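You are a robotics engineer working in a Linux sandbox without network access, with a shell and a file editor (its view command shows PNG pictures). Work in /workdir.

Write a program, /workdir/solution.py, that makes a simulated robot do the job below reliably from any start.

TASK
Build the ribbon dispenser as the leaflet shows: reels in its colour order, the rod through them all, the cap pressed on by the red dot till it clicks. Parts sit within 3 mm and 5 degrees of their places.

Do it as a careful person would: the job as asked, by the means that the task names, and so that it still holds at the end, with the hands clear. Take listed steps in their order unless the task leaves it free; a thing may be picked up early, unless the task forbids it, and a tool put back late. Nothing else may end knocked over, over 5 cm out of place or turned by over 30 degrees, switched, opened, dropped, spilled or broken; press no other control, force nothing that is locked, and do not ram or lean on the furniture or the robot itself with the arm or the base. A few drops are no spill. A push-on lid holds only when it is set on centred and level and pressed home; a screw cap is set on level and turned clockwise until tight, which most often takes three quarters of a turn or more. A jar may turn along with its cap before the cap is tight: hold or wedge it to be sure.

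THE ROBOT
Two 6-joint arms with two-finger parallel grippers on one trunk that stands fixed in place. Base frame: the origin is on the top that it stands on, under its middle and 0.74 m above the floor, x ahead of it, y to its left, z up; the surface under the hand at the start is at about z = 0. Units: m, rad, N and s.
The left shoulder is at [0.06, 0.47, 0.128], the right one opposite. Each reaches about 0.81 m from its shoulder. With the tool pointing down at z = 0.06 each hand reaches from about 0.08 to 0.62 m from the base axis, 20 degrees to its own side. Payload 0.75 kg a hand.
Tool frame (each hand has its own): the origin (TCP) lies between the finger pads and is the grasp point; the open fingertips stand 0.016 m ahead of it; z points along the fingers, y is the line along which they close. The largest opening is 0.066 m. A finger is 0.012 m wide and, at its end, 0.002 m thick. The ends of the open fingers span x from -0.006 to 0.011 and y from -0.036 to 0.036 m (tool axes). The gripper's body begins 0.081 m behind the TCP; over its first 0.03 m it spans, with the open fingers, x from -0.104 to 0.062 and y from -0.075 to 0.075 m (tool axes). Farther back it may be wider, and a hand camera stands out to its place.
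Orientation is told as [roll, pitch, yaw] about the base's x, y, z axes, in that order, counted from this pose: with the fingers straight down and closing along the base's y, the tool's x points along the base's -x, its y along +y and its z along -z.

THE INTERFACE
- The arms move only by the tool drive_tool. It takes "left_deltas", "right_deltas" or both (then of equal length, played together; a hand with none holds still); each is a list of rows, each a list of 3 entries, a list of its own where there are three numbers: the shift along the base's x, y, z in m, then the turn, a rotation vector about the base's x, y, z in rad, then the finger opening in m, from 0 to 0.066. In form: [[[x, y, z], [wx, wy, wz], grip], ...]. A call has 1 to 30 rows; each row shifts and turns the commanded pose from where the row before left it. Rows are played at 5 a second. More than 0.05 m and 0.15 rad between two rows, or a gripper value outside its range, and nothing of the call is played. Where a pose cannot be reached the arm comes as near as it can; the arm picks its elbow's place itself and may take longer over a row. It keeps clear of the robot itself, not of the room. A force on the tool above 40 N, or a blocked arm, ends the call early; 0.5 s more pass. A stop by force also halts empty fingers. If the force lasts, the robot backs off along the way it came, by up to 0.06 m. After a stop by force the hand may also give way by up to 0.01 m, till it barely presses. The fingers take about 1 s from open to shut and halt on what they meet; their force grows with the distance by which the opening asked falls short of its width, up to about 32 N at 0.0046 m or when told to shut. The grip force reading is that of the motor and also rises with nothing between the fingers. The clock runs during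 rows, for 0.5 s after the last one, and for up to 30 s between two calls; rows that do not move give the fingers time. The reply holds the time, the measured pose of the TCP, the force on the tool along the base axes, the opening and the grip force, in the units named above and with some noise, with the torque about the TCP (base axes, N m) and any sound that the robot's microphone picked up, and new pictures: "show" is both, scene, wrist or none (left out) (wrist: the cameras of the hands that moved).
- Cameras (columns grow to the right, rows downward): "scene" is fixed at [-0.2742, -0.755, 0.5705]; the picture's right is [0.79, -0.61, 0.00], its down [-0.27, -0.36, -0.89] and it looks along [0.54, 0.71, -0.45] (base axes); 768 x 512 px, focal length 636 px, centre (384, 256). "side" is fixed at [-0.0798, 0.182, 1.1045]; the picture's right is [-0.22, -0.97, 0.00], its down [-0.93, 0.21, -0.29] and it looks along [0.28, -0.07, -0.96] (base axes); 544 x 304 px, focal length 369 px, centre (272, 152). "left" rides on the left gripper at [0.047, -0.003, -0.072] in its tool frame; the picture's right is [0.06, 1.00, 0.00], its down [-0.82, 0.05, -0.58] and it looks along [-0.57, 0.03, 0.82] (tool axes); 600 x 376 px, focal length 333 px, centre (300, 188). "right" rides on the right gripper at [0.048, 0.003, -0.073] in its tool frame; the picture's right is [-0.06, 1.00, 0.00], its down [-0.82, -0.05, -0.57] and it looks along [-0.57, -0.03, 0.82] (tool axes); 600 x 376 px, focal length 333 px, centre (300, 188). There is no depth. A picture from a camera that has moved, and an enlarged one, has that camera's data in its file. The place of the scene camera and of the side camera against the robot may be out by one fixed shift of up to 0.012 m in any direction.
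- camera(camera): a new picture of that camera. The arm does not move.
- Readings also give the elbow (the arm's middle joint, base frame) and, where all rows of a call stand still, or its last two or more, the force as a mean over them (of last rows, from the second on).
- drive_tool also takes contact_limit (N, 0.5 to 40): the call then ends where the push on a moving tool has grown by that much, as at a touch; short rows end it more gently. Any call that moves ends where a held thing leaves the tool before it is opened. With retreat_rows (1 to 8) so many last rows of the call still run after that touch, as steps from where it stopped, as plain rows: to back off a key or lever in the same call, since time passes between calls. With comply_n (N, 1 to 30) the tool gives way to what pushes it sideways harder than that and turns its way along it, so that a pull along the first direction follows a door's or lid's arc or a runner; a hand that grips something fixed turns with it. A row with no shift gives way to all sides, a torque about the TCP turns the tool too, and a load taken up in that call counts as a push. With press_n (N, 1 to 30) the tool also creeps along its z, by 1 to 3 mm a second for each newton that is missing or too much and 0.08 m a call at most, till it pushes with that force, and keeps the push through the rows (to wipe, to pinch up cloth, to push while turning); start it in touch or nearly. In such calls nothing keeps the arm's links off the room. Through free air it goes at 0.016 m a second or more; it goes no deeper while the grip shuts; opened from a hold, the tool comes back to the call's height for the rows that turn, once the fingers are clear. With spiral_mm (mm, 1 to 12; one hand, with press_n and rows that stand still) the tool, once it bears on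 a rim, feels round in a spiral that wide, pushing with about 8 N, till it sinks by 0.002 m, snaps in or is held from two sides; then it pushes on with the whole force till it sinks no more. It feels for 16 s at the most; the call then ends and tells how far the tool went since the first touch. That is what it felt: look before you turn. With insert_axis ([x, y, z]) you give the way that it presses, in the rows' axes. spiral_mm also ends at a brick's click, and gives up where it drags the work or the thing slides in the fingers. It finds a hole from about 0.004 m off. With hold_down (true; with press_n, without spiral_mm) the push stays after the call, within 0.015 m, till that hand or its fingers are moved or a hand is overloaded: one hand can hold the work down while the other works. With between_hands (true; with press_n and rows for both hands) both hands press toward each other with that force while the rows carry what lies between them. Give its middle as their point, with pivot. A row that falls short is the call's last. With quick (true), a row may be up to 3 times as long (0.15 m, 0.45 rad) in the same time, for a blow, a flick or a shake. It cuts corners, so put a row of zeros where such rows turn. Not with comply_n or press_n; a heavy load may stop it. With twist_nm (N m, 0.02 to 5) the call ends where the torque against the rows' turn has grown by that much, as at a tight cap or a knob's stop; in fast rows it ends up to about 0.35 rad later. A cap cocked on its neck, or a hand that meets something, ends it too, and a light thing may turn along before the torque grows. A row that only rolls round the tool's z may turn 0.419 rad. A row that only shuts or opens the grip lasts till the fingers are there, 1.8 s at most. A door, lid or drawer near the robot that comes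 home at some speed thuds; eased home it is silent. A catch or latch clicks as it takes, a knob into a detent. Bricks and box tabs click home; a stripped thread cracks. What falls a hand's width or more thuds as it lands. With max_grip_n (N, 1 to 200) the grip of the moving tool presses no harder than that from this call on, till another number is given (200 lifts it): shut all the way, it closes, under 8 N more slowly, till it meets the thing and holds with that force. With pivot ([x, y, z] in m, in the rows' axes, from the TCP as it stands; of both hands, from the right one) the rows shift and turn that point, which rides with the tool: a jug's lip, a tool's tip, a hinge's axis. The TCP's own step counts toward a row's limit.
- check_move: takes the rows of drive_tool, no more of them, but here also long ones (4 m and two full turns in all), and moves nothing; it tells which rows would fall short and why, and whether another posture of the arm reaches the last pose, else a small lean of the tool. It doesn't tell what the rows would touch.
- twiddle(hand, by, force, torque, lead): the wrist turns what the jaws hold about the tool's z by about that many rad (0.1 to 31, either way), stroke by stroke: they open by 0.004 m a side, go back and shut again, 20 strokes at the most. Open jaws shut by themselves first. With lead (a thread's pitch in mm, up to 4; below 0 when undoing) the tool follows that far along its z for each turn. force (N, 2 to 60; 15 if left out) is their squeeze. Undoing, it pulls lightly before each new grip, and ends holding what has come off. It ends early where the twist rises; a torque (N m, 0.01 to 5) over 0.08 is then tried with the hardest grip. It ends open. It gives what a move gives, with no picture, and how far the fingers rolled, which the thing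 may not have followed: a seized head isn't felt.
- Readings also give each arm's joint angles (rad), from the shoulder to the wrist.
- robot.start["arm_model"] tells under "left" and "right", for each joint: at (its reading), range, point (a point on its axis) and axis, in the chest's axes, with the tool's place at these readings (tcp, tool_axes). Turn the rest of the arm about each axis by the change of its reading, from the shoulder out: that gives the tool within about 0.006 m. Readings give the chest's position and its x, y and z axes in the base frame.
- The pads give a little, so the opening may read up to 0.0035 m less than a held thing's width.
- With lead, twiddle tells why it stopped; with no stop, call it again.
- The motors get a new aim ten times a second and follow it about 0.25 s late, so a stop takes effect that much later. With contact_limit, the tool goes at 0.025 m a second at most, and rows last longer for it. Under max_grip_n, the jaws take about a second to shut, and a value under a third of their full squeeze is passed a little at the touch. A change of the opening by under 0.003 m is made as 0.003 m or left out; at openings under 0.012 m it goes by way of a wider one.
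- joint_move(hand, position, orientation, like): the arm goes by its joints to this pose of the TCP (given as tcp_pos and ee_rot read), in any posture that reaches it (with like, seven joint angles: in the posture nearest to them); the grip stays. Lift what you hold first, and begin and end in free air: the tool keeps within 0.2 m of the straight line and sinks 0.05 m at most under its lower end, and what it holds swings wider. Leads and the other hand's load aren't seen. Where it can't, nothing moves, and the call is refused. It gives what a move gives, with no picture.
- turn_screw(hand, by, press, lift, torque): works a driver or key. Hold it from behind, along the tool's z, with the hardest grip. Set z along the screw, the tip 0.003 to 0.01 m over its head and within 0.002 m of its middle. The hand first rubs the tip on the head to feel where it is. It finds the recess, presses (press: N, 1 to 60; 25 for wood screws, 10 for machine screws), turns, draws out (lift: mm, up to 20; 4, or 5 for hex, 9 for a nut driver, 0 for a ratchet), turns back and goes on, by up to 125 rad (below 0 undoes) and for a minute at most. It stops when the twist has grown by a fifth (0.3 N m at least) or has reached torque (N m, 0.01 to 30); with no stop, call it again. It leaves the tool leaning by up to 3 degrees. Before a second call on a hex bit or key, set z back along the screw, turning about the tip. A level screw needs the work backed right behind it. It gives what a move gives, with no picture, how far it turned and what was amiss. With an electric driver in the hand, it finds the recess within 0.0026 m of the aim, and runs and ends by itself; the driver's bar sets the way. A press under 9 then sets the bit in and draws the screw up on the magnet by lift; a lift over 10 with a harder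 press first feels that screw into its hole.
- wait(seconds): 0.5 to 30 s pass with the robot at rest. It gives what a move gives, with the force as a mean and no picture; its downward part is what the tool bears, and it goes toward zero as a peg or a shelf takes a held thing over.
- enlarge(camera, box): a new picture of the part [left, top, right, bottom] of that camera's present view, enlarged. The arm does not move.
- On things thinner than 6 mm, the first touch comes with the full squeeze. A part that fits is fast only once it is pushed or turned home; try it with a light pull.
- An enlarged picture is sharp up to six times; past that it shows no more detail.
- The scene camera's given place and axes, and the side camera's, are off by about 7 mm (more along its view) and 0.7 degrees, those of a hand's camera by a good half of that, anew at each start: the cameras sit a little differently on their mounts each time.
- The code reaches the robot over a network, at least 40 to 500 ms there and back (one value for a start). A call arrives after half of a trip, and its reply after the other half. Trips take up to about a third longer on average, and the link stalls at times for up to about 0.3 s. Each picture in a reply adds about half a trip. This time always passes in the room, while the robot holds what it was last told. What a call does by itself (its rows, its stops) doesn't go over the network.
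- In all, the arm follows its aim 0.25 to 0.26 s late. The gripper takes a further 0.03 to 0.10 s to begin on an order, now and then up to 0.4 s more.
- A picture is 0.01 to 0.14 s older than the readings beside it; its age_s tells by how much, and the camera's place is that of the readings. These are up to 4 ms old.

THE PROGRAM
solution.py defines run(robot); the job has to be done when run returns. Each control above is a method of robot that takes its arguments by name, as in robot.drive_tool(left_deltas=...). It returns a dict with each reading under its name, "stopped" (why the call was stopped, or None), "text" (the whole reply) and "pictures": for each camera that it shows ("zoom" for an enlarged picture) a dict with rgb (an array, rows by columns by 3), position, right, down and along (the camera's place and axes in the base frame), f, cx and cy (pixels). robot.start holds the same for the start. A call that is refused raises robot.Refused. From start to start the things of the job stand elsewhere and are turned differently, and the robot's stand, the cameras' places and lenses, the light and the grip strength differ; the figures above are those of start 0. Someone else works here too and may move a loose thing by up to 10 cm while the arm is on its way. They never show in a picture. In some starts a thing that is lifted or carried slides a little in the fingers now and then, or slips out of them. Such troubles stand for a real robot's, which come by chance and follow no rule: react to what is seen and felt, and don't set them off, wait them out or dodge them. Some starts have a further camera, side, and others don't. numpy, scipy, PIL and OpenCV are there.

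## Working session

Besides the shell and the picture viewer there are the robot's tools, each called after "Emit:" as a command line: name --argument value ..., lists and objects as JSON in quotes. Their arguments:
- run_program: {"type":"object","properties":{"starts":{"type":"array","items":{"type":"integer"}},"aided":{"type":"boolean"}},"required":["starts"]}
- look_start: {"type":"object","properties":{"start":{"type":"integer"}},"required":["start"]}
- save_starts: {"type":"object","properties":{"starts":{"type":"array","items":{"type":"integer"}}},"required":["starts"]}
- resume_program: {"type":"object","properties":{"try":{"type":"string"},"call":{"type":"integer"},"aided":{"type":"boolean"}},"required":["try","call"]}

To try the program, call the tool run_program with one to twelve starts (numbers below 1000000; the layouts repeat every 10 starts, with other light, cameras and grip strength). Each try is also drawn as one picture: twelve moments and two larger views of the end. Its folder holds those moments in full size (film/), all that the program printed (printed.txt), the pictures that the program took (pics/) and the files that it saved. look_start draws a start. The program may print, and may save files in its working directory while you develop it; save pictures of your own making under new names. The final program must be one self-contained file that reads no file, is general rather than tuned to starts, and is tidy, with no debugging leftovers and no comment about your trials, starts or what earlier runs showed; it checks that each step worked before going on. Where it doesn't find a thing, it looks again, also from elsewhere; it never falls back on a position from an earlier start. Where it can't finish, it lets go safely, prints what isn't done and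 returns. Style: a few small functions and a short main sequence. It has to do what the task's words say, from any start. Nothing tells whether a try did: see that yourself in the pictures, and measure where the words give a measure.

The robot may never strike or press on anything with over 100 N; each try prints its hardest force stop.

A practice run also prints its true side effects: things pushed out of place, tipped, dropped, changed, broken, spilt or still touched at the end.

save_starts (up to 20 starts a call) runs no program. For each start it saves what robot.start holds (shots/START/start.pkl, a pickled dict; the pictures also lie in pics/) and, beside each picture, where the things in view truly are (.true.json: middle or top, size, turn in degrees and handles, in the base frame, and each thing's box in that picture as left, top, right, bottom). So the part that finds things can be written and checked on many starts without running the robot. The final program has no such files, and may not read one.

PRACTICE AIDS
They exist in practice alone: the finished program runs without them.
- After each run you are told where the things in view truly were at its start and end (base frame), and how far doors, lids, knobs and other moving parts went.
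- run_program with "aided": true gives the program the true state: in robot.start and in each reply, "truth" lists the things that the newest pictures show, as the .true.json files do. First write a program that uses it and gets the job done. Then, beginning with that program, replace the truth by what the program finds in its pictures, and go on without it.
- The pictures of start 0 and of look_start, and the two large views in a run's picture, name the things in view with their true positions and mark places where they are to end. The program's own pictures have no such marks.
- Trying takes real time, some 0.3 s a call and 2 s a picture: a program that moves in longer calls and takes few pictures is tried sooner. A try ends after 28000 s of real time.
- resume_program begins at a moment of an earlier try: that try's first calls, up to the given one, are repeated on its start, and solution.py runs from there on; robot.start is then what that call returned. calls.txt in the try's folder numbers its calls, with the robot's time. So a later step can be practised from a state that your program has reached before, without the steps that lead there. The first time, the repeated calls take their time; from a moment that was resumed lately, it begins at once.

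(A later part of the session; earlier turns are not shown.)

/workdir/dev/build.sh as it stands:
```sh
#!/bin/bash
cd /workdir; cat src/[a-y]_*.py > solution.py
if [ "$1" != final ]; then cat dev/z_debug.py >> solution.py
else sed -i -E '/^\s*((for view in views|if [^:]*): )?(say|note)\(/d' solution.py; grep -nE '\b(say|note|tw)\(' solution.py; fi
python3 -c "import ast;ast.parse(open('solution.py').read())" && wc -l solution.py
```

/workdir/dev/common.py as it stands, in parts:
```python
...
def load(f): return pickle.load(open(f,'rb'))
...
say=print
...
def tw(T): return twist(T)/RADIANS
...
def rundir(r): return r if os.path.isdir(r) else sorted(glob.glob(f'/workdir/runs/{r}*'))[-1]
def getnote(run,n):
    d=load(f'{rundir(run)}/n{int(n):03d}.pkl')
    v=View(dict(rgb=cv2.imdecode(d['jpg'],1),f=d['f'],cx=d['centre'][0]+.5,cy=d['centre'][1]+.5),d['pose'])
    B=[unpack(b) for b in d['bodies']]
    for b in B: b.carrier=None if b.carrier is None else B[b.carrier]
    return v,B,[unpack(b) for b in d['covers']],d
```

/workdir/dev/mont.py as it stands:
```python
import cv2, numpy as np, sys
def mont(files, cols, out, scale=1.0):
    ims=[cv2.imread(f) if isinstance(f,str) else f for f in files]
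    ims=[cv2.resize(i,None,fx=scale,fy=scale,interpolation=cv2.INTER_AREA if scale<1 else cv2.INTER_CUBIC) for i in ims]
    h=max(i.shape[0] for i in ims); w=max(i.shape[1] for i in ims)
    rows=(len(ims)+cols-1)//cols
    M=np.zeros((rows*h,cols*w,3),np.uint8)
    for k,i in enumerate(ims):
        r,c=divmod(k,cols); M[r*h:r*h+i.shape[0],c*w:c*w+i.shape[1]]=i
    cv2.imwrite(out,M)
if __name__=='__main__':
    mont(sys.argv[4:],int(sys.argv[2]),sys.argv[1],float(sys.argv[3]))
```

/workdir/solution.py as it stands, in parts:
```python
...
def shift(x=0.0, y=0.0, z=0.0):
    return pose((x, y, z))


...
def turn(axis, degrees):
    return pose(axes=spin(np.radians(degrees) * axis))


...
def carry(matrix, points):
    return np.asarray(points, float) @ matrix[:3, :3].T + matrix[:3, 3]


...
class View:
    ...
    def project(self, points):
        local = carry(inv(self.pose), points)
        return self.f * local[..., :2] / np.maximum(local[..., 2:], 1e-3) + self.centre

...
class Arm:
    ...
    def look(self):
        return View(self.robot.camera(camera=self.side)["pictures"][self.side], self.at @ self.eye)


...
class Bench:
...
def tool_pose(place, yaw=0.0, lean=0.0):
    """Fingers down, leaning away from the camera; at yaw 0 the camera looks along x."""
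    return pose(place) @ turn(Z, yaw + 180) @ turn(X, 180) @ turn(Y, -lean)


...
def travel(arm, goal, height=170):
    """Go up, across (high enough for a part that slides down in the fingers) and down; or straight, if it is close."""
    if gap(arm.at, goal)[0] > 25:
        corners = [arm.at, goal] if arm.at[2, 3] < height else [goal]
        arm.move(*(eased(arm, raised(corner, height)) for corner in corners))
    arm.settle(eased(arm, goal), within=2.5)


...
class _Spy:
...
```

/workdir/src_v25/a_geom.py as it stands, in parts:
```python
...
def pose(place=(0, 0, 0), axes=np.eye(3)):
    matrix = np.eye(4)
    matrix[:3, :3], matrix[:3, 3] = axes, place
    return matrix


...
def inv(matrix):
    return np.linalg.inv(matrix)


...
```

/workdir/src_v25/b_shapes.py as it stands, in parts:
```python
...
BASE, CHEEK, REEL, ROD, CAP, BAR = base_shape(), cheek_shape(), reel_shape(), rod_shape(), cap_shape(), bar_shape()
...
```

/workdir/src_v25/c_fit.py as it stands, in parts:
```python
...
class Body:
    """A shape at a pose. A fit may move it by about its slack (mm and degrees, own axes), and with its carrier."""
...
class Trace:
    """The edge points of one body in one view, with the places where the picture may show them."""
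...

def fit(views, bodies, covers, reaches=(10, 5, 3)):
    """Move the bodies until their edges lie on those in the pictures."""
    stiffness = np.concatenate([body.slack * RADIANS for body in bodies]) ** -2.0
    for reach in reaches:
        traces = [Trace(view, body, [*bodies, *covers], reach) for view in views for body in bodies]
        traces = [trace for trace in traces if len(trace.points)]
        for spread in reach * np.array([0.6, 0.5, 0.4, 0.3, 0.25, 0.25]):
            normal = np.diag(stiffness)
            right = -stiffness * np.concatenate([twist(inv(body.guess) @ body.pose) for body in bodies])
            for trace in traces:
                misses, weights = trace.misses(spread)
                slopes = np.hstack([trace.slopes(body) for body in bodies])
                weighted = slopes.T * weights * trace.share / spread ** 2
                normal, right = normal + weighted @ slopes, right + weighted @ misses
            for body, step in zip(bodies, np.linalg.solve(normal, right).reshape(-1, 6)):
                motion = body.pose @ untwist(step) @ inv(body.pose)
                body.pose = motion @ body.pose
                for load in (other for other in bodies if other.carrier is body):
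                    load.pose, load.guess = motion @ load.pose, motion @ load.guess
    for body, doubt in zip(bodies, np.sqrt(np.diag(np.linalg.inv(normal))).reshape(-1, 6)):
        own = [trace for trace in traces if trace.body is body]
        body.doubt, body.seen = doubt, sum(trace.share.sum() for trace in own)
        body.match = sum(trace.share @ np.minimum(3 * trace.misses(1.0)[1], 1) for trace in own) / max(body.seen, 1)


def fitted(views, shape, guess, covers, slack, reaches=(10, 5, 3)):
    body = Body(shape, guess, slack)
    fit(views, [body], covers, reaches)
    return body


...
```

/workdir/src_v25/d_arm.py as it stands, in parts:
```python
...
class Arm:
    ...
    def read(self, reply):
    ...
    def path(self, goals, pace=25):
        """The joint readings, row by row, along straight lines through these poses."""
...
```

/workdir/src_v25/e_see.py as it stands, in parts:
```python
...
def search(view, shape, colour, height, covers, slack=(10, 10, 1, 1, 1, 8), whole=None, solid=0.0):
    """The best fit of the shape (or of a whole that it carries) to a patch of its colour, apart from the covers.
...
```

View /workdir/dev/m1.png

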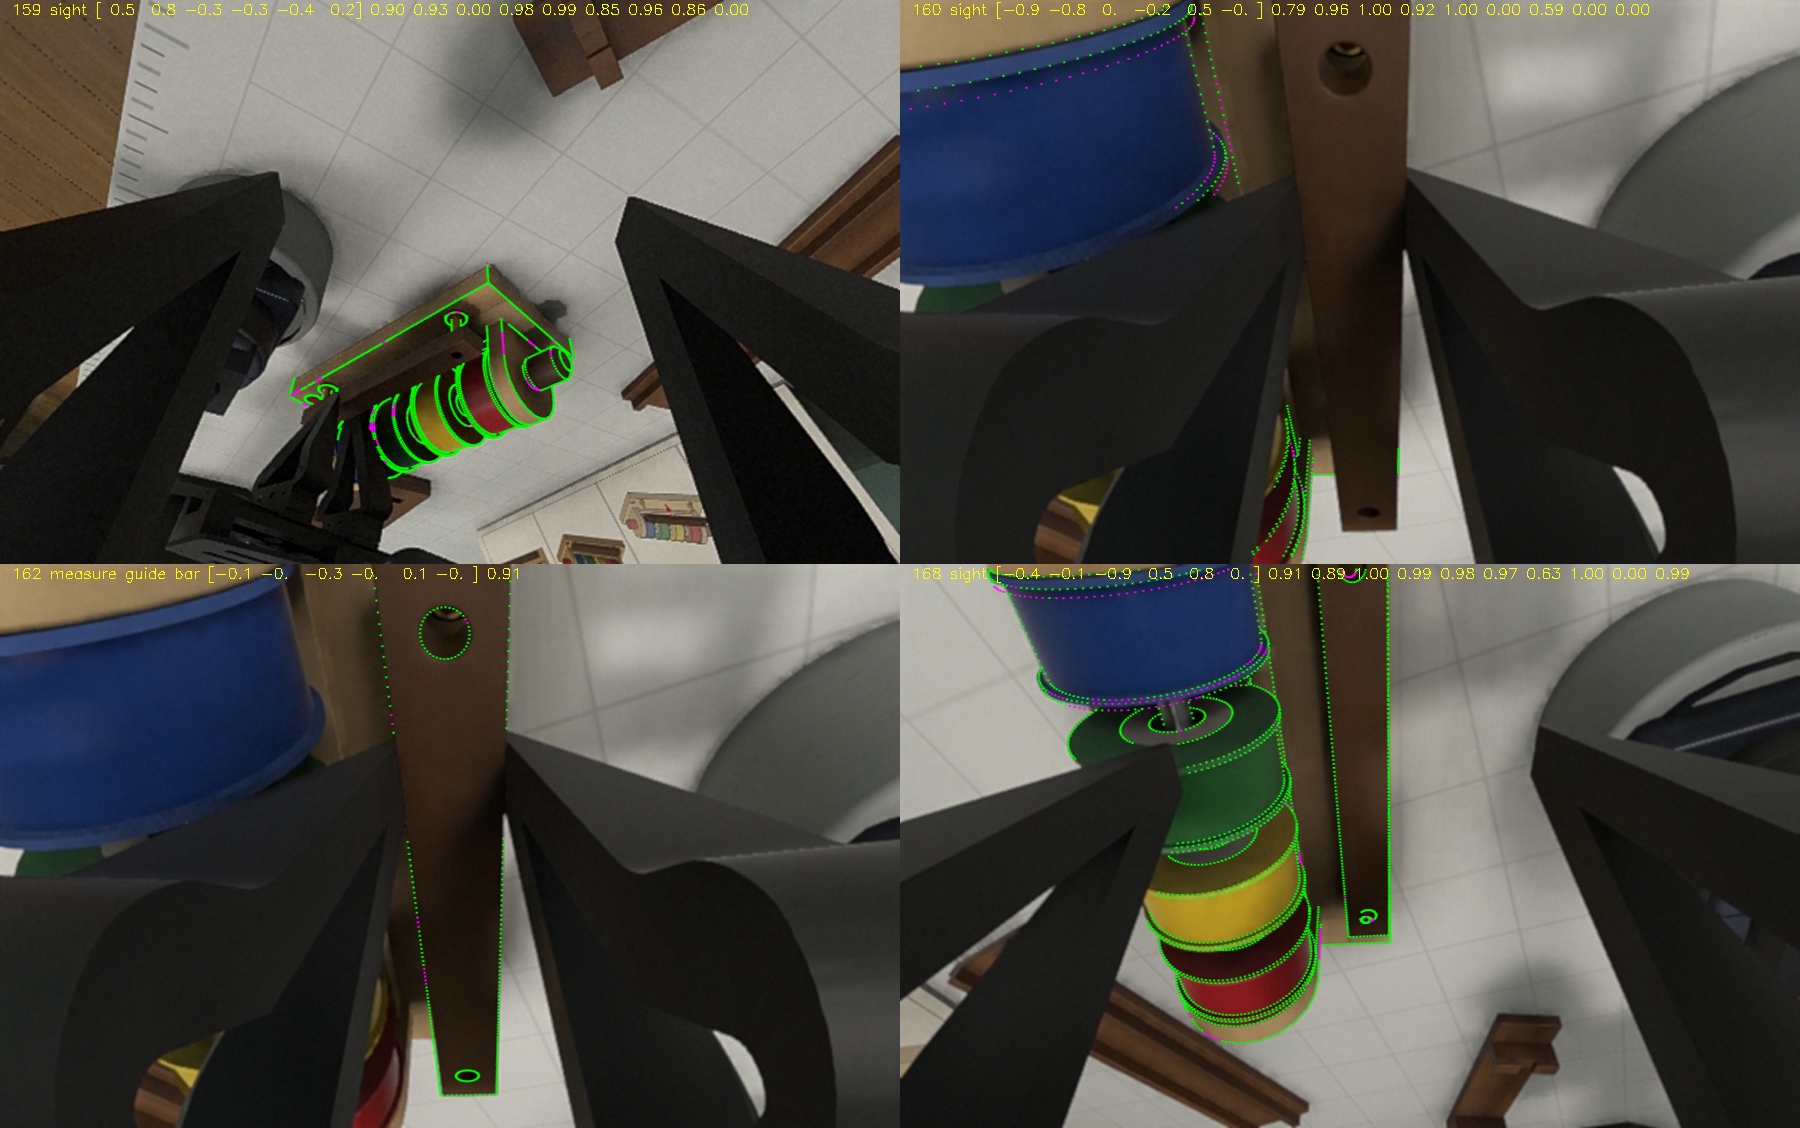

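```bash
cd /workdir && cat dev/endnum.py | head -40; ls runs/045_start7101 | grep -v '^n[0-9]' | head -30; ls runs/045_start7101/film | head -30; cat runs/045_start7101/printed.txt | head
```

```text
import numpy as np,sys
# base x y yaw | cheek cheek red yellow green blue bar rod cap (x y each)
seats=None
for l in sys.stdin:
    v=l.split(); name=v[0]; v=np.array(v[1:],float); P=v[3:].reshape(-1,2)-v[:2]
    d=P[1]-P[0]; a=np.radians(v[2]); e=np.array([np.cos(a),np.sin(a)]); 
    e2=d/np.linalg.norm(d)*np.sign(d@e); e=(e+e2)/np.linalg.norm(e+e2)
    L=np.c_[P@e,P@[-e[1],e[0]]]
    S=np.array([(80*np.sign(L[0,0]),10),(80*np.sign(L[1,0]),10),(-60,10),(-20,10),(20,10),(60,10),(0,-39),(-5.5,10),(99,10)])
    print(name,np.linalg.norm(L-S,axis=1).round(1), 'x',(L-S)[:,0].round(1))
calls.txt
film
film.png
log.txt
moves.pkl
pics
printed.txt
solution.py
state0.pkl
state1.pkl
state2.pkl
state3.pkl
state4.pkl
state5.pkl
state6.pkl
state7.pkl
state8.pkl
state9.pkl
00_0s.png
01_26s.png
02_66s.png
03_93s.png
04_122s.png
05_173s.png
06_216s.png
07_305s.png
08_388s.png
09_478s.png
10_657s.png
11_693s.png
Done.
```

```bash
cd /workdir && grep -l "truth guide" runs/*/log.txt | tail; grep -h "truth guide" runs/*/log.txt | cut -c1-200 | tail -40; python3 - <<'E'
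import json,glob
f=sorted(glob.glob('/workdir/shots/*/pics/*scene*.true.json')+glob.glob('/workdir/shots/*/*scene*.true.json'))[0]
d=json.load(open(f)); T=d['things'] if isinstance(d,dict) else d
for t in T:
    if 'bar' in t['name'] or 'base' in t['name']: print(t)
E
```

```text
runs/034_start112/log.txt
runs/034_start115/log.txt
runs/034_start122/log.txt
runs/034_start123/log.txt
runs/034_start124/log.txt
runs/034_start128/log.txt
runs/034_start138/log.txt
runs/034_start213/log.txt
runs/036_start8/log.txt
runs/036_start9/log.txt
[c467 t982 p294]    truth guide bar est-true [-7.1  -0.98 -0.68] yaw -107.0 tilt 0 est pitch -0.29
[c388 t679 p61]    truth guide bar est-true [ 4.31 -0.9  -1.06] yaw -63.0 tilt 1 est pitch -0.17
[c393 t686 p62]    truth guide bar est-true [ 4.12 -0.79 -1.17] yaw -63.0 tilt 0 est pitch -0.19
[c396 t689 p62]    truth guide bar est-true [ 4.09 -1.03 -0.93] yaw -63.0 tilt 1 est pitch 0.53
[c399 t693 p63]    truth guide bar est-true [ 4.2  -0.64 -1.  ] yaw -63.0 tilt 0 est pitch -0.12
[c405 t701 p64]    truth guide bar est-true [ 3.81 -0.64 -2.22] yaw -63.0 tilt 1 est pitch -1.56
[c410 t707 p65]    truth guide bar est-true [ 3.79 -1.45 -1.53] yaw -64.0 tilt 2 est pitch 1.06
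[c414 t712 p65]    truth guide bar est-true [ 4.38 -1.54 -1.  ] yaw -63.0 tilt 1 est pitch 0.01
[c417 t716 p66]    truth guide bar est-true [ 3.78 -0.97 -1.78] yaw -63.0 tilt 0 est pitch -0.18
[c422 t722 p67]    truth guide bar est-true [ 4.5  -1.83 -2.14] yaw -63.0 tilt 2 est pitch -2.7
[c427 t728 p68]    truth guide bar est-true [ 3.73 -1.81 -0.9 ] yaw -63.0 tilt 1 est pitch 0.27
[c430 t731 p68]    truth guide bar est-true [ 3.75 -1.2  -0.86] yaw -63.0 tilt 1 est pitch -0.92
[c433 t735 p69]    truth guide bar est-true [ 3.44 -0.73 -1.61] yaw -63.0 tilt 1 est pitch -0.88
[c386 t678 p100]    truth guide bar est-true [-1.29  0.86 -0.11] yaw -74.0 tilt 1 est pitch 0.25
[c391 t684 p100]    truth guide bar est-true [-1.41  0.41 -0.73] yaw -74.0 tilt 1 est pitch -0.21
[c394 t687 p103]    truth guide bar est-true [-1.09  0.23 -0.72] yaw -74.0 tilt 1 est pitch -0.88
[c445 t1006 p288]    truth guide bar est-true [ 4.28 -3.15  0.45] yaw -76.0 tilt 10 est pitch 9.41
[c448 t1013 p289]    truth guide bar est-true [ 4.05 -3.3  -1.64] yaw -75.0 tilt 1 est pitch -0.49
[c451 t1017 p292]    truth guide bar est-true [ 3.87 -3.63 -0.88] yaw -76.0 tilt 0 est pitch -0.34
[c391 t864 p308]    truth guide bar est-true [ 5.57 -5.47  0.42] yaw -76.0 tilt 0 est pitch 0.07
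[c400 t877 p311]    truth guide bar est-true [ 6.26 -5.9   0.02] yaw -76.0 tilt 0 est pitch 0.4
[c403 t883 p315]    truth guide bar est-true [ 5.55 -4.95 -0.12] yaw -76.0 tilt 0 est pitch -0.32
[c407 t890 p319]    truth guide bar est-true [ 5.74 -6.03 -0.24] yaw -76.0 tilt 0 est pitch 0.09
[c412 t899 p322]    truth guide bar est-true [ 5.28 -5.14 -0.6 ] yaw -76.0 tilt 1 est pitch 0.21
[c415 t905 p326]    truth guide bar est-true [ 5.44 -5.15 -0.79] yaw -76.0 tilt 0 est pitch -0.4
[c422 t916 p329]    truth guide bar est-true [ 5.54 -4.65 -0.47] yaw -76.0 tilt 1 est pitch -0.78
[c427 t925 p333]    truth guide bar est-true [ 5.14 -4.9  -0.5 ] yaw -76.0 tilt 1 est pitch -1.06
[c430 t931 p336]    truth guide bar est-true [ 6.09 -5.54 -0.63] yaw -76.0 tilt 1 est pitch -0.27
[c435 t939 p340]    truth guide bar est-true [ 5.3  -4.98 -0.28] yaw -76.0 tilt 1 est pitch 1.15
[c442 t951 p343]    truth guide bar est-true [ 5.39 -4.74 -0.5 ] yaw -76.0 tilt 1 est pitch 0.87
[c445 t957 p347]    truth guide bar est-true [ 6.26 -4.82 -0.04] yaw -76.0 tilt 0 est pitch -0.48
[c413 t818 p137]    truth guide bar est-true [ 4.19  0.78 -1.39] yaw -62.0 tilt 1 est pitch -0.26
[c418 t827 p140]    truth guide bar est-true [ 3.81  0.99 -1.31] yaw -62.0 tilt 1 est pitch 0.59
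[c421 t832 p141]    truth guide bar est-true [ 5.25 -0.38 -2.32] yaw -62.0 tilt 0 est pitch -0.81
[c613 t1081 p180]    truth guide bar est-true [ 4.95 -3.13 -0.03] yaw -76.0 tilt 1 est pitch 0.5
[c617 t1086 p181]    truth guide bar est-true [ 4.58 -2.8  -0.84] yaw -76.0 tilt 1 est pitch 0.19
[c620 t1090 p181]    truth guide bar est-true [ 4.94 -2.95  0.3 ] yaw -76.0 tilt 0 est pitch -0.18
[c422 t746 p117]    truth guide bar est-true [-3.46 -1.61  0.34] yaw -101.0 tilt 1 est pitch 0.65
[c431 t759 p120]    truth guide bar est-true [-2.44 -1.5   0.78] yaw -101.0 tilt 0 est pitch 0.23
[c434 t764 p123]    truth guide bar est-true [-2.9  -1.19 -0.04] yaw -101.0 tilt 0 est pitch 0.03
{'name': 'dispenser base', 'centre': [0.202, 0.037, 0.018], 'size': [0.2, 0.1, 0.035], 'yaw': -94.0, 'tilt': 0, 'foot_top_z': [0.0, 0.035], 'box': [265, 267, 367, 342]}
{'name': 'guide bar', 'centre': [0.171, -0.279, 0.024], 'size': [0.156, 0.018, 0.012], 'yaw': -104.0, 'tilt': 0, 'foot_top_z': [0.018, 0.03], 'box': [395, 361, 441, 415]}
```

```bash
cd /workdir && python3 - <<'E'
import glob,re,numpy as np
np.set_printoptions(precision=2,suppress=True,linewidth=200)
def vec(s): return np.array(re.findall(r'\[([^\]]*)\]',s)[-1].split(),float)
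ok=[];bad=[]
for f in sorted(glob.glob('runs/03[5-9]_*/log.txt')+glob.glob('runs/04*/log.txt')):
    L=[l.split('] ',1)[1] for l in open(f) if re.search(r'\] (line up guide|enter guide|entered guide|placed guide|hold \(\d+, 0, 13.5)',l)]
    hold=None
    for i,l in enumerate(L):
        if l.startswith('hold'): hold=l[5:22]
        if l.startswith('entered'):
            V=[np.array(x.split(),float) for x in re.findall(r'\[([^\]]*)\]',l)]
            lu=[np.array(x.split(),float) for x in re.findall(r'\[([^\]]*)\]',L[i-2])]
            en=vec(L[i-1].split('] [')[0]+']')
            good=i+1<len(L) and L[i+1].startswith('placed') and abs(vec(L[i+1])[2])<2
            print(f[5:19].ljust(14),hold,'OK ' if good else 'bad','lineup',lu[1][[0,1,2,5]],'enter',en[[0,1,2,5]],'seen',V[0])
            (ok if good else bad).append(V[0])
print(np.mean(ok,0),np.std(ok,0),len(ok)); print(np.mean(bad,0),np.std(bad,0),len(bad))
E
```

```text
036_start8/log (40, 0, 13.5) -5  OK  lineup [ 0.23 -0.13  0.04  0.15] enter [0.46 0.46 8.42 0.16] seen [ 0.76 -0.45  9.32 -0.34 -0.25 -0.01]
036_start9/log (0, 0, 13.5) 5 0  OK  lineup [-0.67 -0.6  -0.2  -0.32] enter [ 0.15 -0.88  5.73 -0.07] seen [ 0.13 -0.58  5.22 -0.23  0.04  0.16]
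037_start300/l (0, 0, 13.5) 5 0  OK  lineup [-0.17 -0.56  0.14 -0.15] enter [ 0.67 -0.45  7.72 -0.13] seen [ 0.49 -0.02  7.59 -0.23  0.05 -0.09]
037_start301/l (0, 0, 13.5) 5 0  OK  lineup [ 0.37 -0.5  -0.96  0.33] enter [ 0.23 -0.74  8.54  0.29] seen [-0.44 -0.49  8.58 -0.54  0.02  0.24]
037_start302/l (0, 0, 13.5) 5 0  OK  lineup [ 0.19 -0.29 -0.21  0.95] enter [ 1.7  -0.53  8.6   0.24] seen [ 1.03 -0.24  7.77 -0.46  1.64  0.55]
037_start303/l (0, 0, 13.5) -5 - OK  lineup [ 0.09 -0.62  0.16 -0.  ] enter [ 1.08 -0.55  7.07  0.12] seen [ 0.58 -1.12  7.8   0.7  -0.81 -0.17]
037_start304/l (0, 0, 13.5) 5 0  OK  lineup [-0.23  0.06  0.04 -0.25] enter [ 0.31 -0.85  8.18 -0.13] seen [-0.81 -0.33  6.33 -0.14  1.24 -0.38]
037_start305/l (0, 0, 13.5) 5 0  bad lineup [-0.85  0.15  0.33  0.08] enter [-0.55  0.61 13.27  0.05] seen [-0.52  0.2  14.39 -0.67 -1.52  0.13]
037_start305/l (0, 0, 13.5) 5 0  bad lineup [-0.93  0.37  0.87  0.14] enter [-0.69  1.64  9.35  0.44] seen [-2.33  0.13 13.59 -0.23 -2.08  0.19]
037_start305/l (0, 0, 13.5) 5 0  OK  lineup [ 2.39  0.51  2.52 -0.21] enter [ 0.12  0.09 11.72  0.18] seen [-1.09 -0.94  3.99  0.71  1.16 -0.06]
037_start306/l (0, 0, 13.5) 5 0  OK  lineup [-0.76  0.6  -0.44 -0.09] enter [ 0.77 -0.41  7.69  0.04] seen [-0.34 -0.29  8.1   0.16 -0.09  0.01]
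037_start307/l (0, 0, 13.5) 5 0  OK  lineup [0.33 0.4  0.21 0.37] enter [ 0.77 -0.08  7.86  0.37] seen [ 0.35 -0.39  7.5   0.4  -0.05  0.2 ]
037_start308/l (40, 0, 13.5) -5  OK  lineup [-0.31 -0.97  0.42  0.18] enter [ 0.31 -0.02  6.97  0.12] seen [ 0.67 -0.19  7.06  0.23  0.22  0.18]
037_start309/l (0, 0, 13.5) 5 0  OK  lineup [-0.43 -0.35 -0.25 -0.09] enter [0.4  0.07 8.28 0.1 ] seen [ 0.12 -0.01  8.83  0.02 -0.28  0.06]
038_start1016/ (0, 0, 13.5) 5 0  OK  lineup [-0.74 -0.22 -0.31  0.63] enter [ 0.38 -0.16  7.84  0.35] seen [ 0.23 -0.63  9.04 -0.13 -0.82  0.17]
038_start2117/ (0, 0, 13.5) 5 0  OK  lineup [-0.83 -0.4  -0.15  0.08] enter [ 0.48 -0.6   7.    0.04] seen [-0.31 -0.52  8.81 -0.44 -0.56  0.33]
038_start3218/ (0, 0, 13.5) 5 0  bad lineup [ 0.74 -0.34 -0.98 -0.08] enter [-0.52  0.77 11.55 -0.15] seen [-1.07  0.13 12.33  0.   -0.03 -0.09]
038_start3218/ (0, 0, 13.5) 5 0  OK  lineup [ 0.47 -0.14 -0.27  0.03] enter [ 0.1  -0.18  8.95  0.04] seen [-0.18 -0.6   9.66  0.44 -0.41 -0.03]
038_start410/l (0, 0, 13.5) 5 0  bad lineup [ 0.31 -0.58  0.18 -0.27] enter [-0.66 -0.47 11.34  0.05] seen [-0.32 -0.09 11.81 -0.54 -0.03  0.95]
038_start410/l (0, 0, 13.5) 5 0  OK  lineup [-0.41 -0.06  0.17 -0.33] enter [ 0.47 -0.31  8.07 -0.1 ] seen [ 0.16  0.24  6.99 -0.11  0.74  0.02]
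038_start4319/ (0, 0, 13.5) 5 0  OK  lineup [-0.28  0.57  0.95  0.12] enter [ 0.29 -0.69  8.83  0.05] seen [ 0.48 -0.43  8.39  0.27  0.11 -0.02]
038_start5425/ (0, 0, 13.5) 5 0  OK  lineup [-0.6  -0.65 -0.27  0.04] enter [-0.67 -0.74  8.79 -0.23] seen [-0.37 -0.56  8.22  0.35  0.41 -0.11]
038_start612/l (40, 0, 13.5) 5 0 bad lineup [-0.68 -0.13 -0.56  0.34] enter [-0.55  0.8  14.4   0.3 ] seen [-0.5   0.4  14.26 -0.25 -1.16  0.24]
038_start612/l (40, 0, 13.5) 5 0 OK  lineup [ 0.36  0.42 -0.15  0.25] enter [ 0.33 -0.09  8.73 -0.26] seen [ 0.41 -0.21  7.54  0.07  0.77 -0.1 ]
038_start6538/ (0, 0, 13.5) 5 0  OK  lineup [ 0.7  -0.64  0.26 -0.13] enter [ 0.43 -0.66  8.1  -0.16] seen [ 0.56 -0.77  7.68 -0.1   0.39 -0.1 ]
038_start713/l (0, 0, 13.5) -5 - bad lineup [-0.31 -0.21  0.77 -0.38] enter [-0.36  0.06 13.46 -0.02] seen [ 0.1   0.14 11.9   0.65 -0.22  0.04]
038_start713/l (0, 0, 13.5) -5 - bad lineup [-0.25  0.45  0.96 -0.03] enter [ 0.43  0.2  14.15 -0.2 ] seen [ 1.59  0.62 13.67 -0.17 -0.3   0.07]
038_start713/l (0, 0, 13.5) -5 - OK  lineup [-0.69 -0.21  0.14 -0.11] enter [-2.22 -0.54  9.72 -0.16] seen [ 0.02 -1.11  9.94  0.06  1.61 -0.53]
038_start814/l (0, 0, 13.5) 5 0  OK  lineup [ 0.23  0.16 -0.25  0.06] enter [ 0.87 -1.25  7.89  0.08] seen [ 0.63 -1.02  7.55 -0.02  0.53 -0.11]
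038_start915/l (0, 0, 13.5) 5 0  OK  lineup [-0.05 -0.29 -0.41  0.23] enter [0.39 0.37 8.17 0.12] seen [-0.62 -0.19  9.87 -0.6  -0.68  0.01]
040_start511/l (0, 0, 13.5) 5 0  OK  lineup [ 0.46 -0.47 -0.18  0.02] enter [-0.68 -0.88  8.97  0.11] seen [-0.64 -1.01  9.08 -0.23  0.49 -0.01]
041_start400/l (0, 0, 13.5) 5 0  OK  lineup [ 0.06  0.75 -0.11  0.09] enter [ 0.32 -0.7   8.48 -0.03] seen [ 0.32 -0.7   8.29  0.01  0.   -0.01]
045_start7000/ (0, 0, 13.5) 5 0  bad lineup [ 1.3  -0.05 -1.98  0.27] enter [ 0.7   1.52 10.22 -0.01] seen [ 0.27  0.82 11.65 -0.91 -0.76  0.11]
045_start7000/ (0, 0, 13.5) 5 0  bad lineup [ 0.17  0.24 -1.49  0.19] enter [-0.51  0.52 10.28 -0.03] seen [-0.68  0.45 10.45 -0.12 -0.95  0.11]
045_start7101/ (0, 0, 13.5) 5 0  OK  lineup [-0.68 -0.11 -0.39 -0.31] enter [ 0.47 -0.42  8.36  0.01] seen [ 0.95 -0.47  8.25 -0.42  0.25 -0.08]
045_start7202/ (40, 0, 13.5) 5 0 OK  lineup [-0.4   0.17 -0.39 -0.39] enter [ 0.7  -0.16  6.74 -0.01] seen [ 0.6  -0.13  6.55  0.04 -0.04  0.15]
045_start7303/ (0, 0, 13.5) -5 - OK  lineup [-0.34 -0.5   0.76  0.04] enter [-0.08 -0.88 10.45  0.18] seen [-0.01 -1.36 10.93  0.18 -0.74 -0.38]
045_start7404/ (0, 0, 13.5) 5 0  OK  lineup [ 0.16 -0.72  0.69 -0.37] enter [-0.9   0.46  9.3  -0.49] seen [-0.27  0.14  9.36 -0.35 -0.1  -0.04]
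045_start7505/ (0, 0, 13.5) 5 0  OK  lineup [-0.57 -0.06  0.12  0.05] enter [-1.18  0.06  8.4  -0.04] seen [-2.53 -0.11  8.22  0.3  -0.92 -0.08]
045_start7606/ (0, 0, 13.5) 5 0  bad lineup [-0.39  0.8   0.19 -0.12] enter [-1.02  0.82 15.69 -0.24] seen [-1.42  0.57 16.57 -0.21  1.18 -0.2 ]
045_start7606/ (0, 0, 13.5) 5 0  bad lineup [ 0.46  0.4  -0.47 -0.09] enter [ 0.04  0.68 14.86 -0.09] seen [-0.8   0.54 17.39  0.82  0.62  0.14]
045_start7606/ (0, 0, 13.5) 5 0  bad lineup [-0.36  0.66 -0.14 -0.05] enter [-1.21  0.83 16.57 -0.04] seen [-1.36  0.45 16.82  0.07  0.79 -0.11]
045_start7606/ (0, 0, 13.5) 5 0  bad lineup [ 0.55 -0.22 -1.97 -0.1 ] enter [ 0.02 -0.66  9.87 -0.26] seen [ 0.19 -0.41 11.47  1.1   3.42 -0.18]
045_start7606/ (0, 0, 13.5) 5 0  bad lineup [ 0.01  0.04 -0.15 -0.63] enter [-0.56 -0.34 13.93  0.46] seen [-0.42  0.09 13.31 -0.13  0.91  0.35]
045_start7606/ (0, 0, 13.5) 5 0  bad lineup [-0.75  0.08  3.24  0.12] enter [-0.94 -0.39 19.49 -0.7 ] seen [-2.76 -0.97 18.56  0.52 -0.58 -0.9 ]
045_start7606/ (0, 0, 13.5) 5 0  bad lineup [0.08 0.26 1.41 0.03] enter [-2.14 -0.06 15.82 -0.06] seen [-1.49 -1.   16.31  0.23 -0.76  0.25]
045_start7606/ (0, 0, 13.5) 5 0  bad lineup [ 1.47  0.26 -0.57  0.43] enter [ 0.14 -0.15 11.76 -0.06] seen [-1.4  -0.22 11.82  0.6   0.98 -0.04]
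045_start7606/ (0, 0, 13.5) 5 0  OK  lineup [ 0.85 -0.56 -0.37 -0.07] enter [-0.5  -1.7  14.03  0.32] seen [-1.56 -1.33  8.88 -0.12  1.42  1.04]
045_start7707/ (0, 0, 13.5) 5 0  bad lineup [ 1.23 -0.6   0.05 -0.03] enter [-0.26 -0.55 13.73  0.09] seen [-1.08 -0.2  12.89 -0.11 -0.07  0.15]
045_start7707/ (0, 0, 13.5) 5 0  bad lineup [ 0.7   0.75 -1.45  0.37] enter [-1.49  1.17 11.95  0.28] seen [-0.57  0.43 13.08  0.54  0.46  0.23]
045_start7707/ (0, 0, 13.5) 5 0  bad lineup [-1.26 -0.12  0.37 -0.02] enter [-0.21  0.08 11.6   0.01] seen [ 0.99 -0.68 12.52  0.26  0.34 -0.08]
045_start7707/ (0, 0, 13.5) 5 0  bad lineup [-0.18  0.13 -0.38  0.16] enter [-0.62  0.57  8.95 -0.18] seen [-0.8  -0.22 10.23  0.27 -1.44 -0.34]
045_start7707/ (0, 0, 13.5) 5 0  OK  lineup [-0.95  0.53  0.54 -0.13] enter [ 0.09 -0.07  9.55 -0.19] seen [-0.01 -1.26 10.28 -0.38 -1.57 -0.82]
045_start7808/ (40, 0, 13.5) -5  OK  lineup [ 0.36 -0.73 -0.43  0.19] enter [1.35 0.02 8.66 0.14] seen [ 0.75  0.03  8.7   0.07 -0.19  0.22]
045_start7909/ (0, 0, 13.5) 5 0  OK  lineup [0.55 0.25 0.02 0.03] enter [-0.74 -1.46  6.69  0.2 ] seen [-0.29 -0.48  5.52  0.06 -0.11  0.26]
[-0.01 -0.52  8.11 -0.02  0.1   0.01] [0.73 0.42 1.44 0.33 0.73 0.3 ] 34
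[-0.68  0.06 13.57  0.08 -0.06  0.05] [0.98 0.5  2.28 0.49 1.17 0.33] 21
```

```bash
cd /workdir && cat > dev/mkstate.py <<'E'
"""mkstate.py run stateK call note_of_base"""
from common import *
run,k,call,n=sys.argv[1],sys.argv[2],int(sys.argv[3]),int(sys.argv[4])
st=load(f'{rundir(run)}/state{k}.pkl')
for m in load(f'{rundir(run)}/moves.pkl'):
    if m['call']<=call: st['arms'][m['side']].update(joints=m['q'],aim=m['aim'],errors=m['err'],sag=m['sag'],grip=66.0)
v,B,C,d=getnote(run,n); st['bench']['base']=B[0].pose; st['helper']='left'; st['calls']=call
pickle.dump(st,open('/workdir/dev/resume.pkl','wb'))
E
python3 dev/mkstate.py 045_start7000 9 446 180
cat > dev/t_cock.py <<'E'

def show_truth(robot, tag):
    T = robot.camera(camera='scene')['truth']; T = T['things'] if isinstance(T, dict) else T
    for t in T:
        if 'bar' in t['name'] or 'base' in t['name']: say(tag, t)
def zoom(arm, point, half, name):
    v = arm.look(); u = v.project(point)
    box = [int(np.clip(x, 0, m)) for x, m in zip((u[0]-half*1.5, u[1]-half, u[0]+half*1.5, u[1]+half), (600, 376, 600, 376))]
    r = arm.robot.enlarge(camera=arm.side, box=box)
    cv2.imwrite(name + '.png', r['pictures']['zoom']['rgb'][..., ::-1])
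def run(robot):
    robot = _Spy(robot); bench = Bench(robot); arm, bar = bench.right, bench.bar
    bar.on_base = shift(0, -40, 34) @ turn(Y, -4.7)
    show_truth(robot, 'start')
    P = carry(bench.base, (65, -39, 35))
    for i, (x, y, z, yaw, lean) in enumerate([(60, -39, 85, 180, 5), (110, -45, 70, 180, 30), (85, -85, 60, 130, 35)]):
        try:
            travel(arm, bench.base @ tool_pose((x, y, z), yaw, lean), height=110)
            zoom(arm, P, 40, f'z{i}')
        except Trouble as t: say(t)
E
dev/build.sh && cat dev/t_cock.py >> solution.py
```

```text
1459 solution.py
```

Emit:
resume_program --try "045_start7000" --call 446 --aided true

```text
start 7000: the program ran to its end; ended at 756 s after 20 calls; force stops 0; side effects: none; picture: runs/046_start7000/film.png
truly, at the start (base frame, m): dispenser base middle [0.202, 0.037, 0.018], turned -94.0 degrees; dispenser cheek middle [0.211, -0.124, 0.043], turned -104.0 degrees; dispenser cheek middle [0.196, -0.182, 0.043], turned -104.0 degrees; red satin reel middle [0.249, 0.284, 0.038], turned -61.0 degrees; yellow satin reel middle [0.19, 0.389, 0.038], turned -61.0 degrees; green satin reel middle [0.278, 0.232, 0.038], turned -61.0 degrees; blue satin reel middle [0.219, 0.336, 0.038], turned -61.0 degrees; guide bar middle [0.171, -0.279, 0.024], turned -104.0 degrees; reel rod middle [0.029, 0.167, 0.024], turned 10.0 degrees; red rod cap middle [-0.001, -0.175, 0.02], turned 123.0 degrees; reel cradle middle [0.234, 0.31, 0.008], turned -61.0 degrees; parts board middle [0.188, -0.216, 0.009], turned -104.0 degrees; leaflet middle [0.47, 0.051, 0.133], turned -88.0 degrees; rod rest middle [0.03, 0.163, 0.012], turned -80.0 degrees; orange overlock cone middle [0.53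, 0.505, 0.051], turned -90.0 degrees
truly, at the end (base frame, m): dispenser base middle [0.202, 0.035, 0.018], turned -94.0 degrees; dispenser cheek middle [0.207, -0.045, 0.042], turned -94.0 degrees; dispenser cheek middle [0.217, 0.114, 0.042], turned -94.0 degrees; red satin reel middle [0.216, 0.094, 0.048], turned -94.0 degrees; yellow satin reel middle [0.214, 0.053, 0.048], turned -94.0 degrees; green satin reel middle [0.211, 0.014, 0.048], turned -94.0 degrees; blue satin reel middle [0.209, -0.025, 0.048], turned -91.0 degrees; guide bar middle [0.162, 0.038, 0.035], turned -95.0 degrees; reel rod middle [0.213, 0.041, 0.048], turned -4.0 degrees; red rod cap middle [0.206, -0.064, 0.048], turned 176.0 degrees; rod rest middle [0.029, 0.163, 0.012], turned -80.0 degrees; cap rest middle [-0.002, -0.175, 0.006], turned -57.0 degrees; parts board middle [0.188, -0.216, 0.009], turned -104.0 degrees; reel cradle middle [0.233, 0.309, 0.008], turned -61.0 degrees; leaflet middle [0.47, 0.051, 0.133], turned -88.0 degrees
```

```bash
cd /workdir && cut -c1-250 runs/046_start7000/log.txt; python3 - <<'E'
import sys; sys.path.insert(0,'/workdir/dev')
import cv2,glob,numpy as np
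from mont import mont
ims=[cv2.imread(f) for f in sorted(glob.glob('/workdir/runs/046_start7000/z*.png'))]
print([i.shape for i in ims])
ims=[np.clip(255*(i/255.)**0.6,0,255).astype(np.uint8) for i in ims]
mont(ims,2,'/workdir/dev/m1.png',1)
E
```

```text
[c447 t0 p1] start {'name': 'dispenser base', 'centre': [0.202, 0.035, 0.018], 'size': [0.2, 0.1, 0.035], 'yaw': -94.0, 'tilt': 0, 'foot_top_z': [0.0, 0.035]}
[c447 t0 p1] start {'name': 'guide bar', 'centre': [0.162, 0.038, 0.035], 'size': [0.156, 0.018, 0.012], 'yaw': -95.0, 'tilt': 6, 'foot_top_z': [0.021, 0.048]}
[(376, 600, 3), (376, 600, 3), (376, 600, 3)]
```

View /workdir/dev/m1.png

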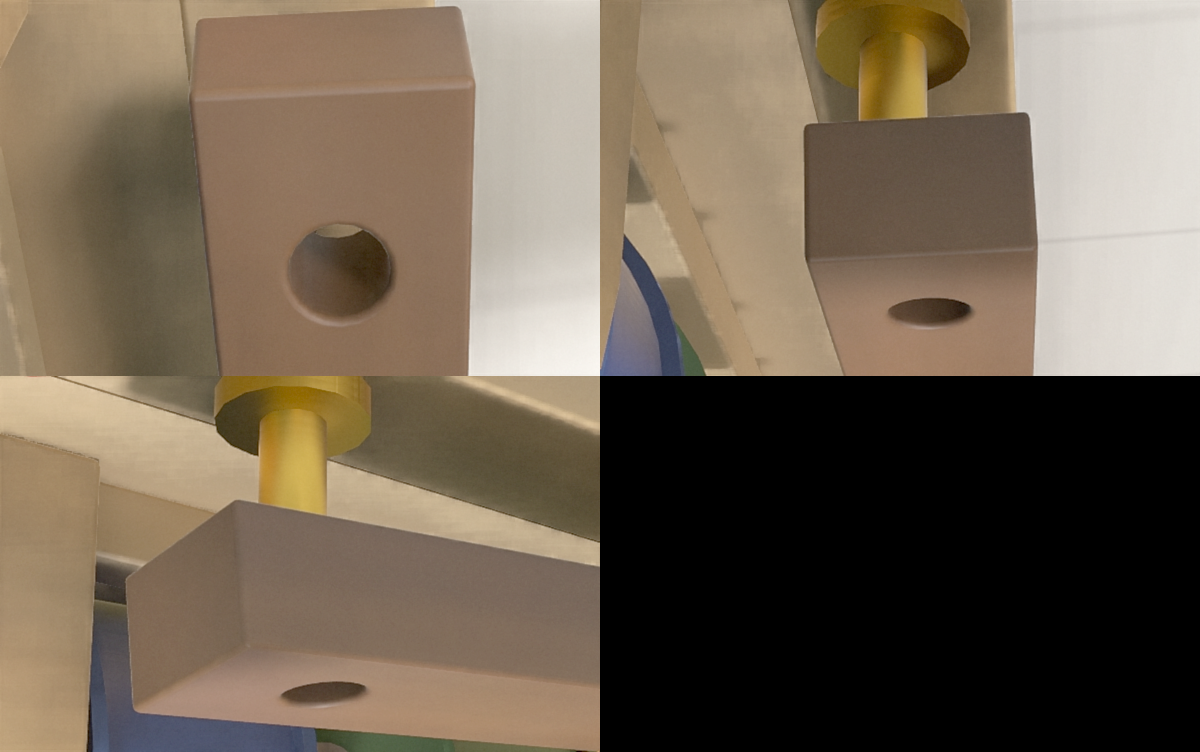

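```bash
cd /workdir && cat > dev/an_joint.py <<'E'
from common import *
import re
_slopes=Trace.slopes
def slopes(self, mover):
    sense=(mover in (self.body,self.body.carrier))-(mover is getattr(self.view,'carrier',None))
    if not sense: return np.zeros((len(self.points),6))
    world = carry(self.body.pose, self.points)
    local = carry(inv(self.view.pose), world)
    pull = np.c_[self.normals, -(self.normals * local[:, :2]).sum(1) / local[:, 2]] * self.view.f / local[:, 2:]
    pull = pull @ self.view.pose[:3, :3].T @ mover.pose[:3, :3]
    return sense*np.c_[pull, np.cross(carry(inv(mover.pose), world), pull)]
Trace.slopes=slopes
src=open('/workdir/src/c_fit.py').read()
f=src[src.index('def fit('):src.index('def fitted(')].replace("                for load in (","                for view in (view for view in views if getattr(view,'carrier',None) is body):\n                    view.pose = motion @ view.pose\n                for load in (")
exec(f)
def ends(T): t=tw(T); return np.array([t[0],t[1]-1.134*t[5],t[1]+1.134*t[5],t[2]+1.134*t[4],t[2]-1.134*t[4]])
seat=shift(0,-39,27); R={}
for fn in sorted(glob.glob('/workdir/runs/03[6-9]_*/log.txt')+glob.glob('/workdir/runs/04[0-5]*/log.txt')):
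    L=[l.split('] ',1)[1] for l in open(fn)]; run=os.path.dirname(fn)
    for i,l in enumerate(L):
        if not l.startswith('entered guide'): continue
        nx=next((m for m in L[i+1:] if m.startswith(('placed guide','line up guide','TROUBLE'))),'')
        good=nx.startswith('placed') and abs(float(re.findall(r'\[([^\]]*)\]',nx)[0].split()[2]))<2
        ns=[int(m.split()[0][1:]) for m in L[:i] if m.startswith('#') and 'measure' in m][-2:]
        if not os.path.exists(f'{run}/n{ns[0]:03d}.pkl'): continue
        (vh,Bh,C,_),(vo,Bo,_,_)=[getnote(run,n) for n in ns]
        base=next(c for c in C if c.name=='BASE'); bar=Bo[0]; hands=[c for c in C if c.name=='?']
        old=ends(inv(base.pose@seat)@bar.pose)
        plays=dict(CHEEK=(0.5,0.3,0.5,0.5,1,0.5),REEL=(2,0.5,0.5,1,1.5,1.5),ROD=(3,1,1.5,1,1,0.7),CAP=(3,1,1,1,2,2))
        b=Body(BASE,base.pose,2*np.array([1,1,1,.3,.3,.5])); p=Body(BAR,bar.pose,(2,0.7,2,0.05,3,1.5))
        parts=[Body(c.shape,c.pose,plays[c.name],b) for c in C if c.name in plays]
        vh.carrier=b
        fit([vh,vo],[b,*parts,p],hands,(5,3))
        new=ends(inv(b.pose@seat)@p.pose)
        far=abs(tw(inv(hands[1].pose)@bar.pose)[0])>20
        print(os.path.basename(run).ljust(14),'OK ' if good else 'bad',int(far),old,new)
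        R.setdefault((good,far),[]).append((old,new))
for k,v in R.items(): print(k,len(v),'\nmean',np.mean(v,0),'\nstd',np.std(v,0))
E
cd dev && time python3 an_joint.py
```

```text
036_start8     OK  1 [ 0.76 -0.44 -0.45  9.04  9.6 ] [ 0.23 -0.27 -0.17  8.76  9.27]
036_start9     OK  0 [ 0.13 -0.76 -0.39  5.27  5.17] [-0.03 -0.73 -0.34  5.42  5.52]
037_start300   OK  0 [ 0.49  0.08 -0.12  7.65  7.53] [ 0.23  0.   -0.18  7.94  8.43]
037_start301   OK  0 [-0.44 -0.77 -0.22  8.6   8.56] [-0.58 -0.83 -0.43  8.79  9.3 ]
037_start302   OK  0 [ 1.03 -0.87  0.38  9.62  5.91] [ 0.59 -0.11  0.01  9.82  6.44]
037_start303   OK  0 [ 0.58 -0.93 -1.31  6.88  8.71] [ 0.4  -0.74 -1.51  6.92  9.1 ]
037_start304   OK  0 [-0.81  0.1  -0.75  7.74  4.92] [-0.87 -0.12 -1.42  8.49  7.44]
037_start305   bad 0 [-0.52  0.06  0.35 12.66 16.12] [-0.47 -0.02  0.24 12.57 16.2 ]
037_start305   bad 0 [-2.33 -0.08  0.35 11.23 15.95] [-2.   -0.1   0.12 10.66 17.42]
037_start305   OK  0 [-1.09 -0.87 -1.01  5.3   2.67] [-1.15 -0.69 -0.95  5.45  2.69]
037_start306   OK  0 [-0.34 -0.31 -0.28  8.    8.21] [-0.21 -0.36 -0.26  7.91  8.16]
037_start307   OK  0 [ 0.35 -0.62 -0.16  7.45  7.56] [ 0.07 -0.59 -0.12  7.67  8.17]
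037_start308   OK  1 [ 0.67 -0.4   0.02  7.32  6.81] [ 0.7  -0.42  0.02  7.29  6.68]
037_start309   OK  0 [ 0.12 -0.07  0.06  8.52  9.15] [-0.02 -0.27  0.07  8.69  9.88]
038_start1016  OK  0 [ 0.23 -0.82 -0.45  8.12  9.97] [ 0.05 -0.63 -0.24  8.17  9.83]
038_start2117  OK  0 [-0.31 -0.89 -0.15  8.18  9.45] [-0.22 -0.94 -0.35  8.05  9.46]
038_start3218  bad 0 [-1.07  0.24  0.02 12.29 12.37] [-0.94  0.19  0.03 12.22 12.36]
038_start3218  OK  0 [-0.18 -0.57 -0.63  9.19 10.13] [ 0.06 -0.76 -0.37  9.25  9.99]
038_start410   bad 0 [-0.32 -1.17  0.99 11.77 11.85] [-0.71 -0.88  0.8  11.87 12.34]
038_start410   OK  0 [0.16 0.22 0.26 7.83 6.15] [-0.25 -0.19  0.    8.3   7.86]
038_start4319  OK  0 [ 0.48 -0.41 -0.45  8.51  8.27] [ 0.4  -0.73 -1.09  9.02 10.81]
038_start5425  OK  0 [-0.37 -0.44 -0.69  8.69  7.75] [-0.49 -0.55 -0.84  8.86  8.3 ]
038_start612   bad 1 [-0.5   0.12  0.68 12.95 15.58] [-0.5   0.11  0.58 12.75 15.65]
038_start612   OK  1 [ 0.41 -0.1  -0.32  8.41  6.67] [ 0.5   0.03 -0.5   8.66  7.38]
038_start6538  OK  0 [ 0.56 -0.66 -0.88  8.12  7.23] [ 0.63 -0.65 -0.85  8.04  7.17]
038_start713   bad 0 [ 0.1   0.1   0.18 11.65 12.15] [ 0.06  0.25  0.26 11.63 11.79]
038_start713   bad 0 [ 1.59  0.55  0.7  13.32 14.01] [ 1.59  0.69  0.81 13.48 14.19]
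038_start713   OK  0 [ 0.02 -0.51 -1.7  11.77  8.11] [-0.48 -0.35 -1.4  11.39  7.78]
038_start814   OK  0 [ 0.63 -0.9  -1.15  8.15  6.95] [ 0.22 -1.08 -1.46  8.56  8.36]
038_start915   OK  0 [-0.62 -0.2  -0.18  9.1  10.63] [-0.78 -0.04 -0.14  9.2  10.61]
040_start511   OK  0 [-0.64 -1.   -1.03  9.64  8.53] [-1.06 -0.93 -1.   10.02  8.4 ]
041_start400   OK  0 [ 0.32 -0.68 -0.71  8.29  8.28] [ 0.36 -0.78 -0.52  8.3   8.14]
045_start7000  bad 0 [ 0.27  0.7   0.95 10.79 12.52] [ 0.3   0.54  0.9  10.83 13.51]
045_start7000  bad 0 [-0.68  0.32  0.58  9.38 11.53] [-0.19  0.16  0.75  9.29 10.88]
045_start7101  OK  0 [ 0.95 -0.38 -0.56  8.53  7.96] [ 0.74 -0.49 -0.89  8.87  9.17]
045_start7202  OK  1 [ 0.6  -0.3   0.04  6.51  6.6 ] [ 0.7  -0.28  0.14  6.7   6.71]
045_start7303  OK  0 [-0.01 -0.93 -1.8  10.09 11.76] [-0.11 -0.81 -1.93 10.26 12.41]
045_start7404  OK  0 [-0.27  0.19  0.09  9.25  9.47] [-0.32  0.19  0.14  9.22  9.57]
045_start7505  OK  0 [-2.53 -0.02 -0.2   7.17  9.27] [-2.87  0.12 -0.31  7.18  9.51]
045_start7606  bad 0 [-1.42  0.8   0.34 17.91 15.24] [-1.11  1.    0.32 17.37 15.26]
045_start7606  bad 0 [-0.8   0.39  0.7  18.09 16.69] [-0.95  0.51  0.23 17.95 16.67]
045_start7606  bad 0 [-1.36  0.57  0.33 17.71 15.92] [-1.26  0.53  0.24 17.63 15.95]
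045_start7606  bad 0 [ 0.19 -0.21 -0.61 15.34  7.6 ] [ 0.04 -0.23 -0.64 15.39  8.37]
045_start7606  bad 0 [-0.42 -0.3   0.49 14.34 12.27] [ 0.22 -0.52  0.1  14.81 13.35]
045_start7606  bad 0 [-2.76  0.05 -1.99 17.9  19.22] [-2.82  0.23 -0.59 16.27 14.83]
045_start7606  bad 0 [-1.49 -1.29 -0.71 15.45 17.17] [-2.1  -1.34 -1.25 15.46 18.78]
045_start7606  bad 0 [-1.4  -0.18 -0.26 12.92 10.71] [-1.33 -0.12 -0.22 12.98 10.62]
045_start7606  OK  0 [-1.56 -2.51 -0.15 10.49  7.27] [-0.62 -2.35 -0.19 11.62  7.59]
045_start7707  bad 0 [-1.08 -0.37 -0.02 12.81 12.97] [ 0.91 -0.73  0.22 13.35 11.67]
045_start7707  bad 0 [-0.57  0.17  0.69 13.6  12.55] [ 0.94 -0.02  0.96 13.82 11.18]
045_start7707  bad 0 [ 0.99 -0.6  -0.77 12.91 12.13] [ 3.01 -0.82 -0.55 13.47 10.55]
045_start7707  bad 0 [-0.8   0.17 -0.61  8.6  11.86] [ 0.63  0.06 -0.33  8.78 10.45]
045_start7707  OK  0 [-0.01 -0.33 -2.19  8.5  12.06] [-0.25 -0.54 -2.21  8.68 12.82]
045_start7808  OK  1 [ 0.75 -0.22  0.28  8.49  8.91] [ 0.2  -0.01  0.39  8.3   8.76]
045_start7909  OK  0 [-0.29 -0.78 -0.19  5.39  5.64] [-0.05 -0.5  -0.27  5.74  6.26]
(True, np.True_) 5 
mean [[ 0.64 -0.29 -0.09  7.95  7.72]
 [ 0.47 -0.19 -0.02  7.94  7.76]] 
std [[0.13 0.12 0.27 0.91 1.28]
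 [0.22 0.17 0.3  0.81 1.07]]
(True, np.False_) 29 
mean [[-0.12 -0.57 -0.57  8.28  8.04]
 [-0.23 -0.57 -0.66  8.48  8.59]] 
std [[0.73 0.52 0.61 1.42 2.  ]
 [0.69 0.47 0.62 1.44 1.96]]
(False, np.False_) 20 
mean [[-0.69 -0.    0.08 13.53 13.54]
 [-0.31 -0.03  0.12 13.49 13.32]] 
std [[1.   0.54 0.71 2.73 2.63]
 [1.33 0.57 0.57 2.58 2.69]]
(False, np.True_) 1 
mean [[-0.5   0.12  0.68 12.95 15.58]
 [-0.5   0.11  0.58 12.75 15.65]] 
std [[0. 0. 0. 0. 0.]
 [0. 0. 0. 0. 0.]]
real	0m14.304s
user	0m27.804s
sys	0m0.156s
```

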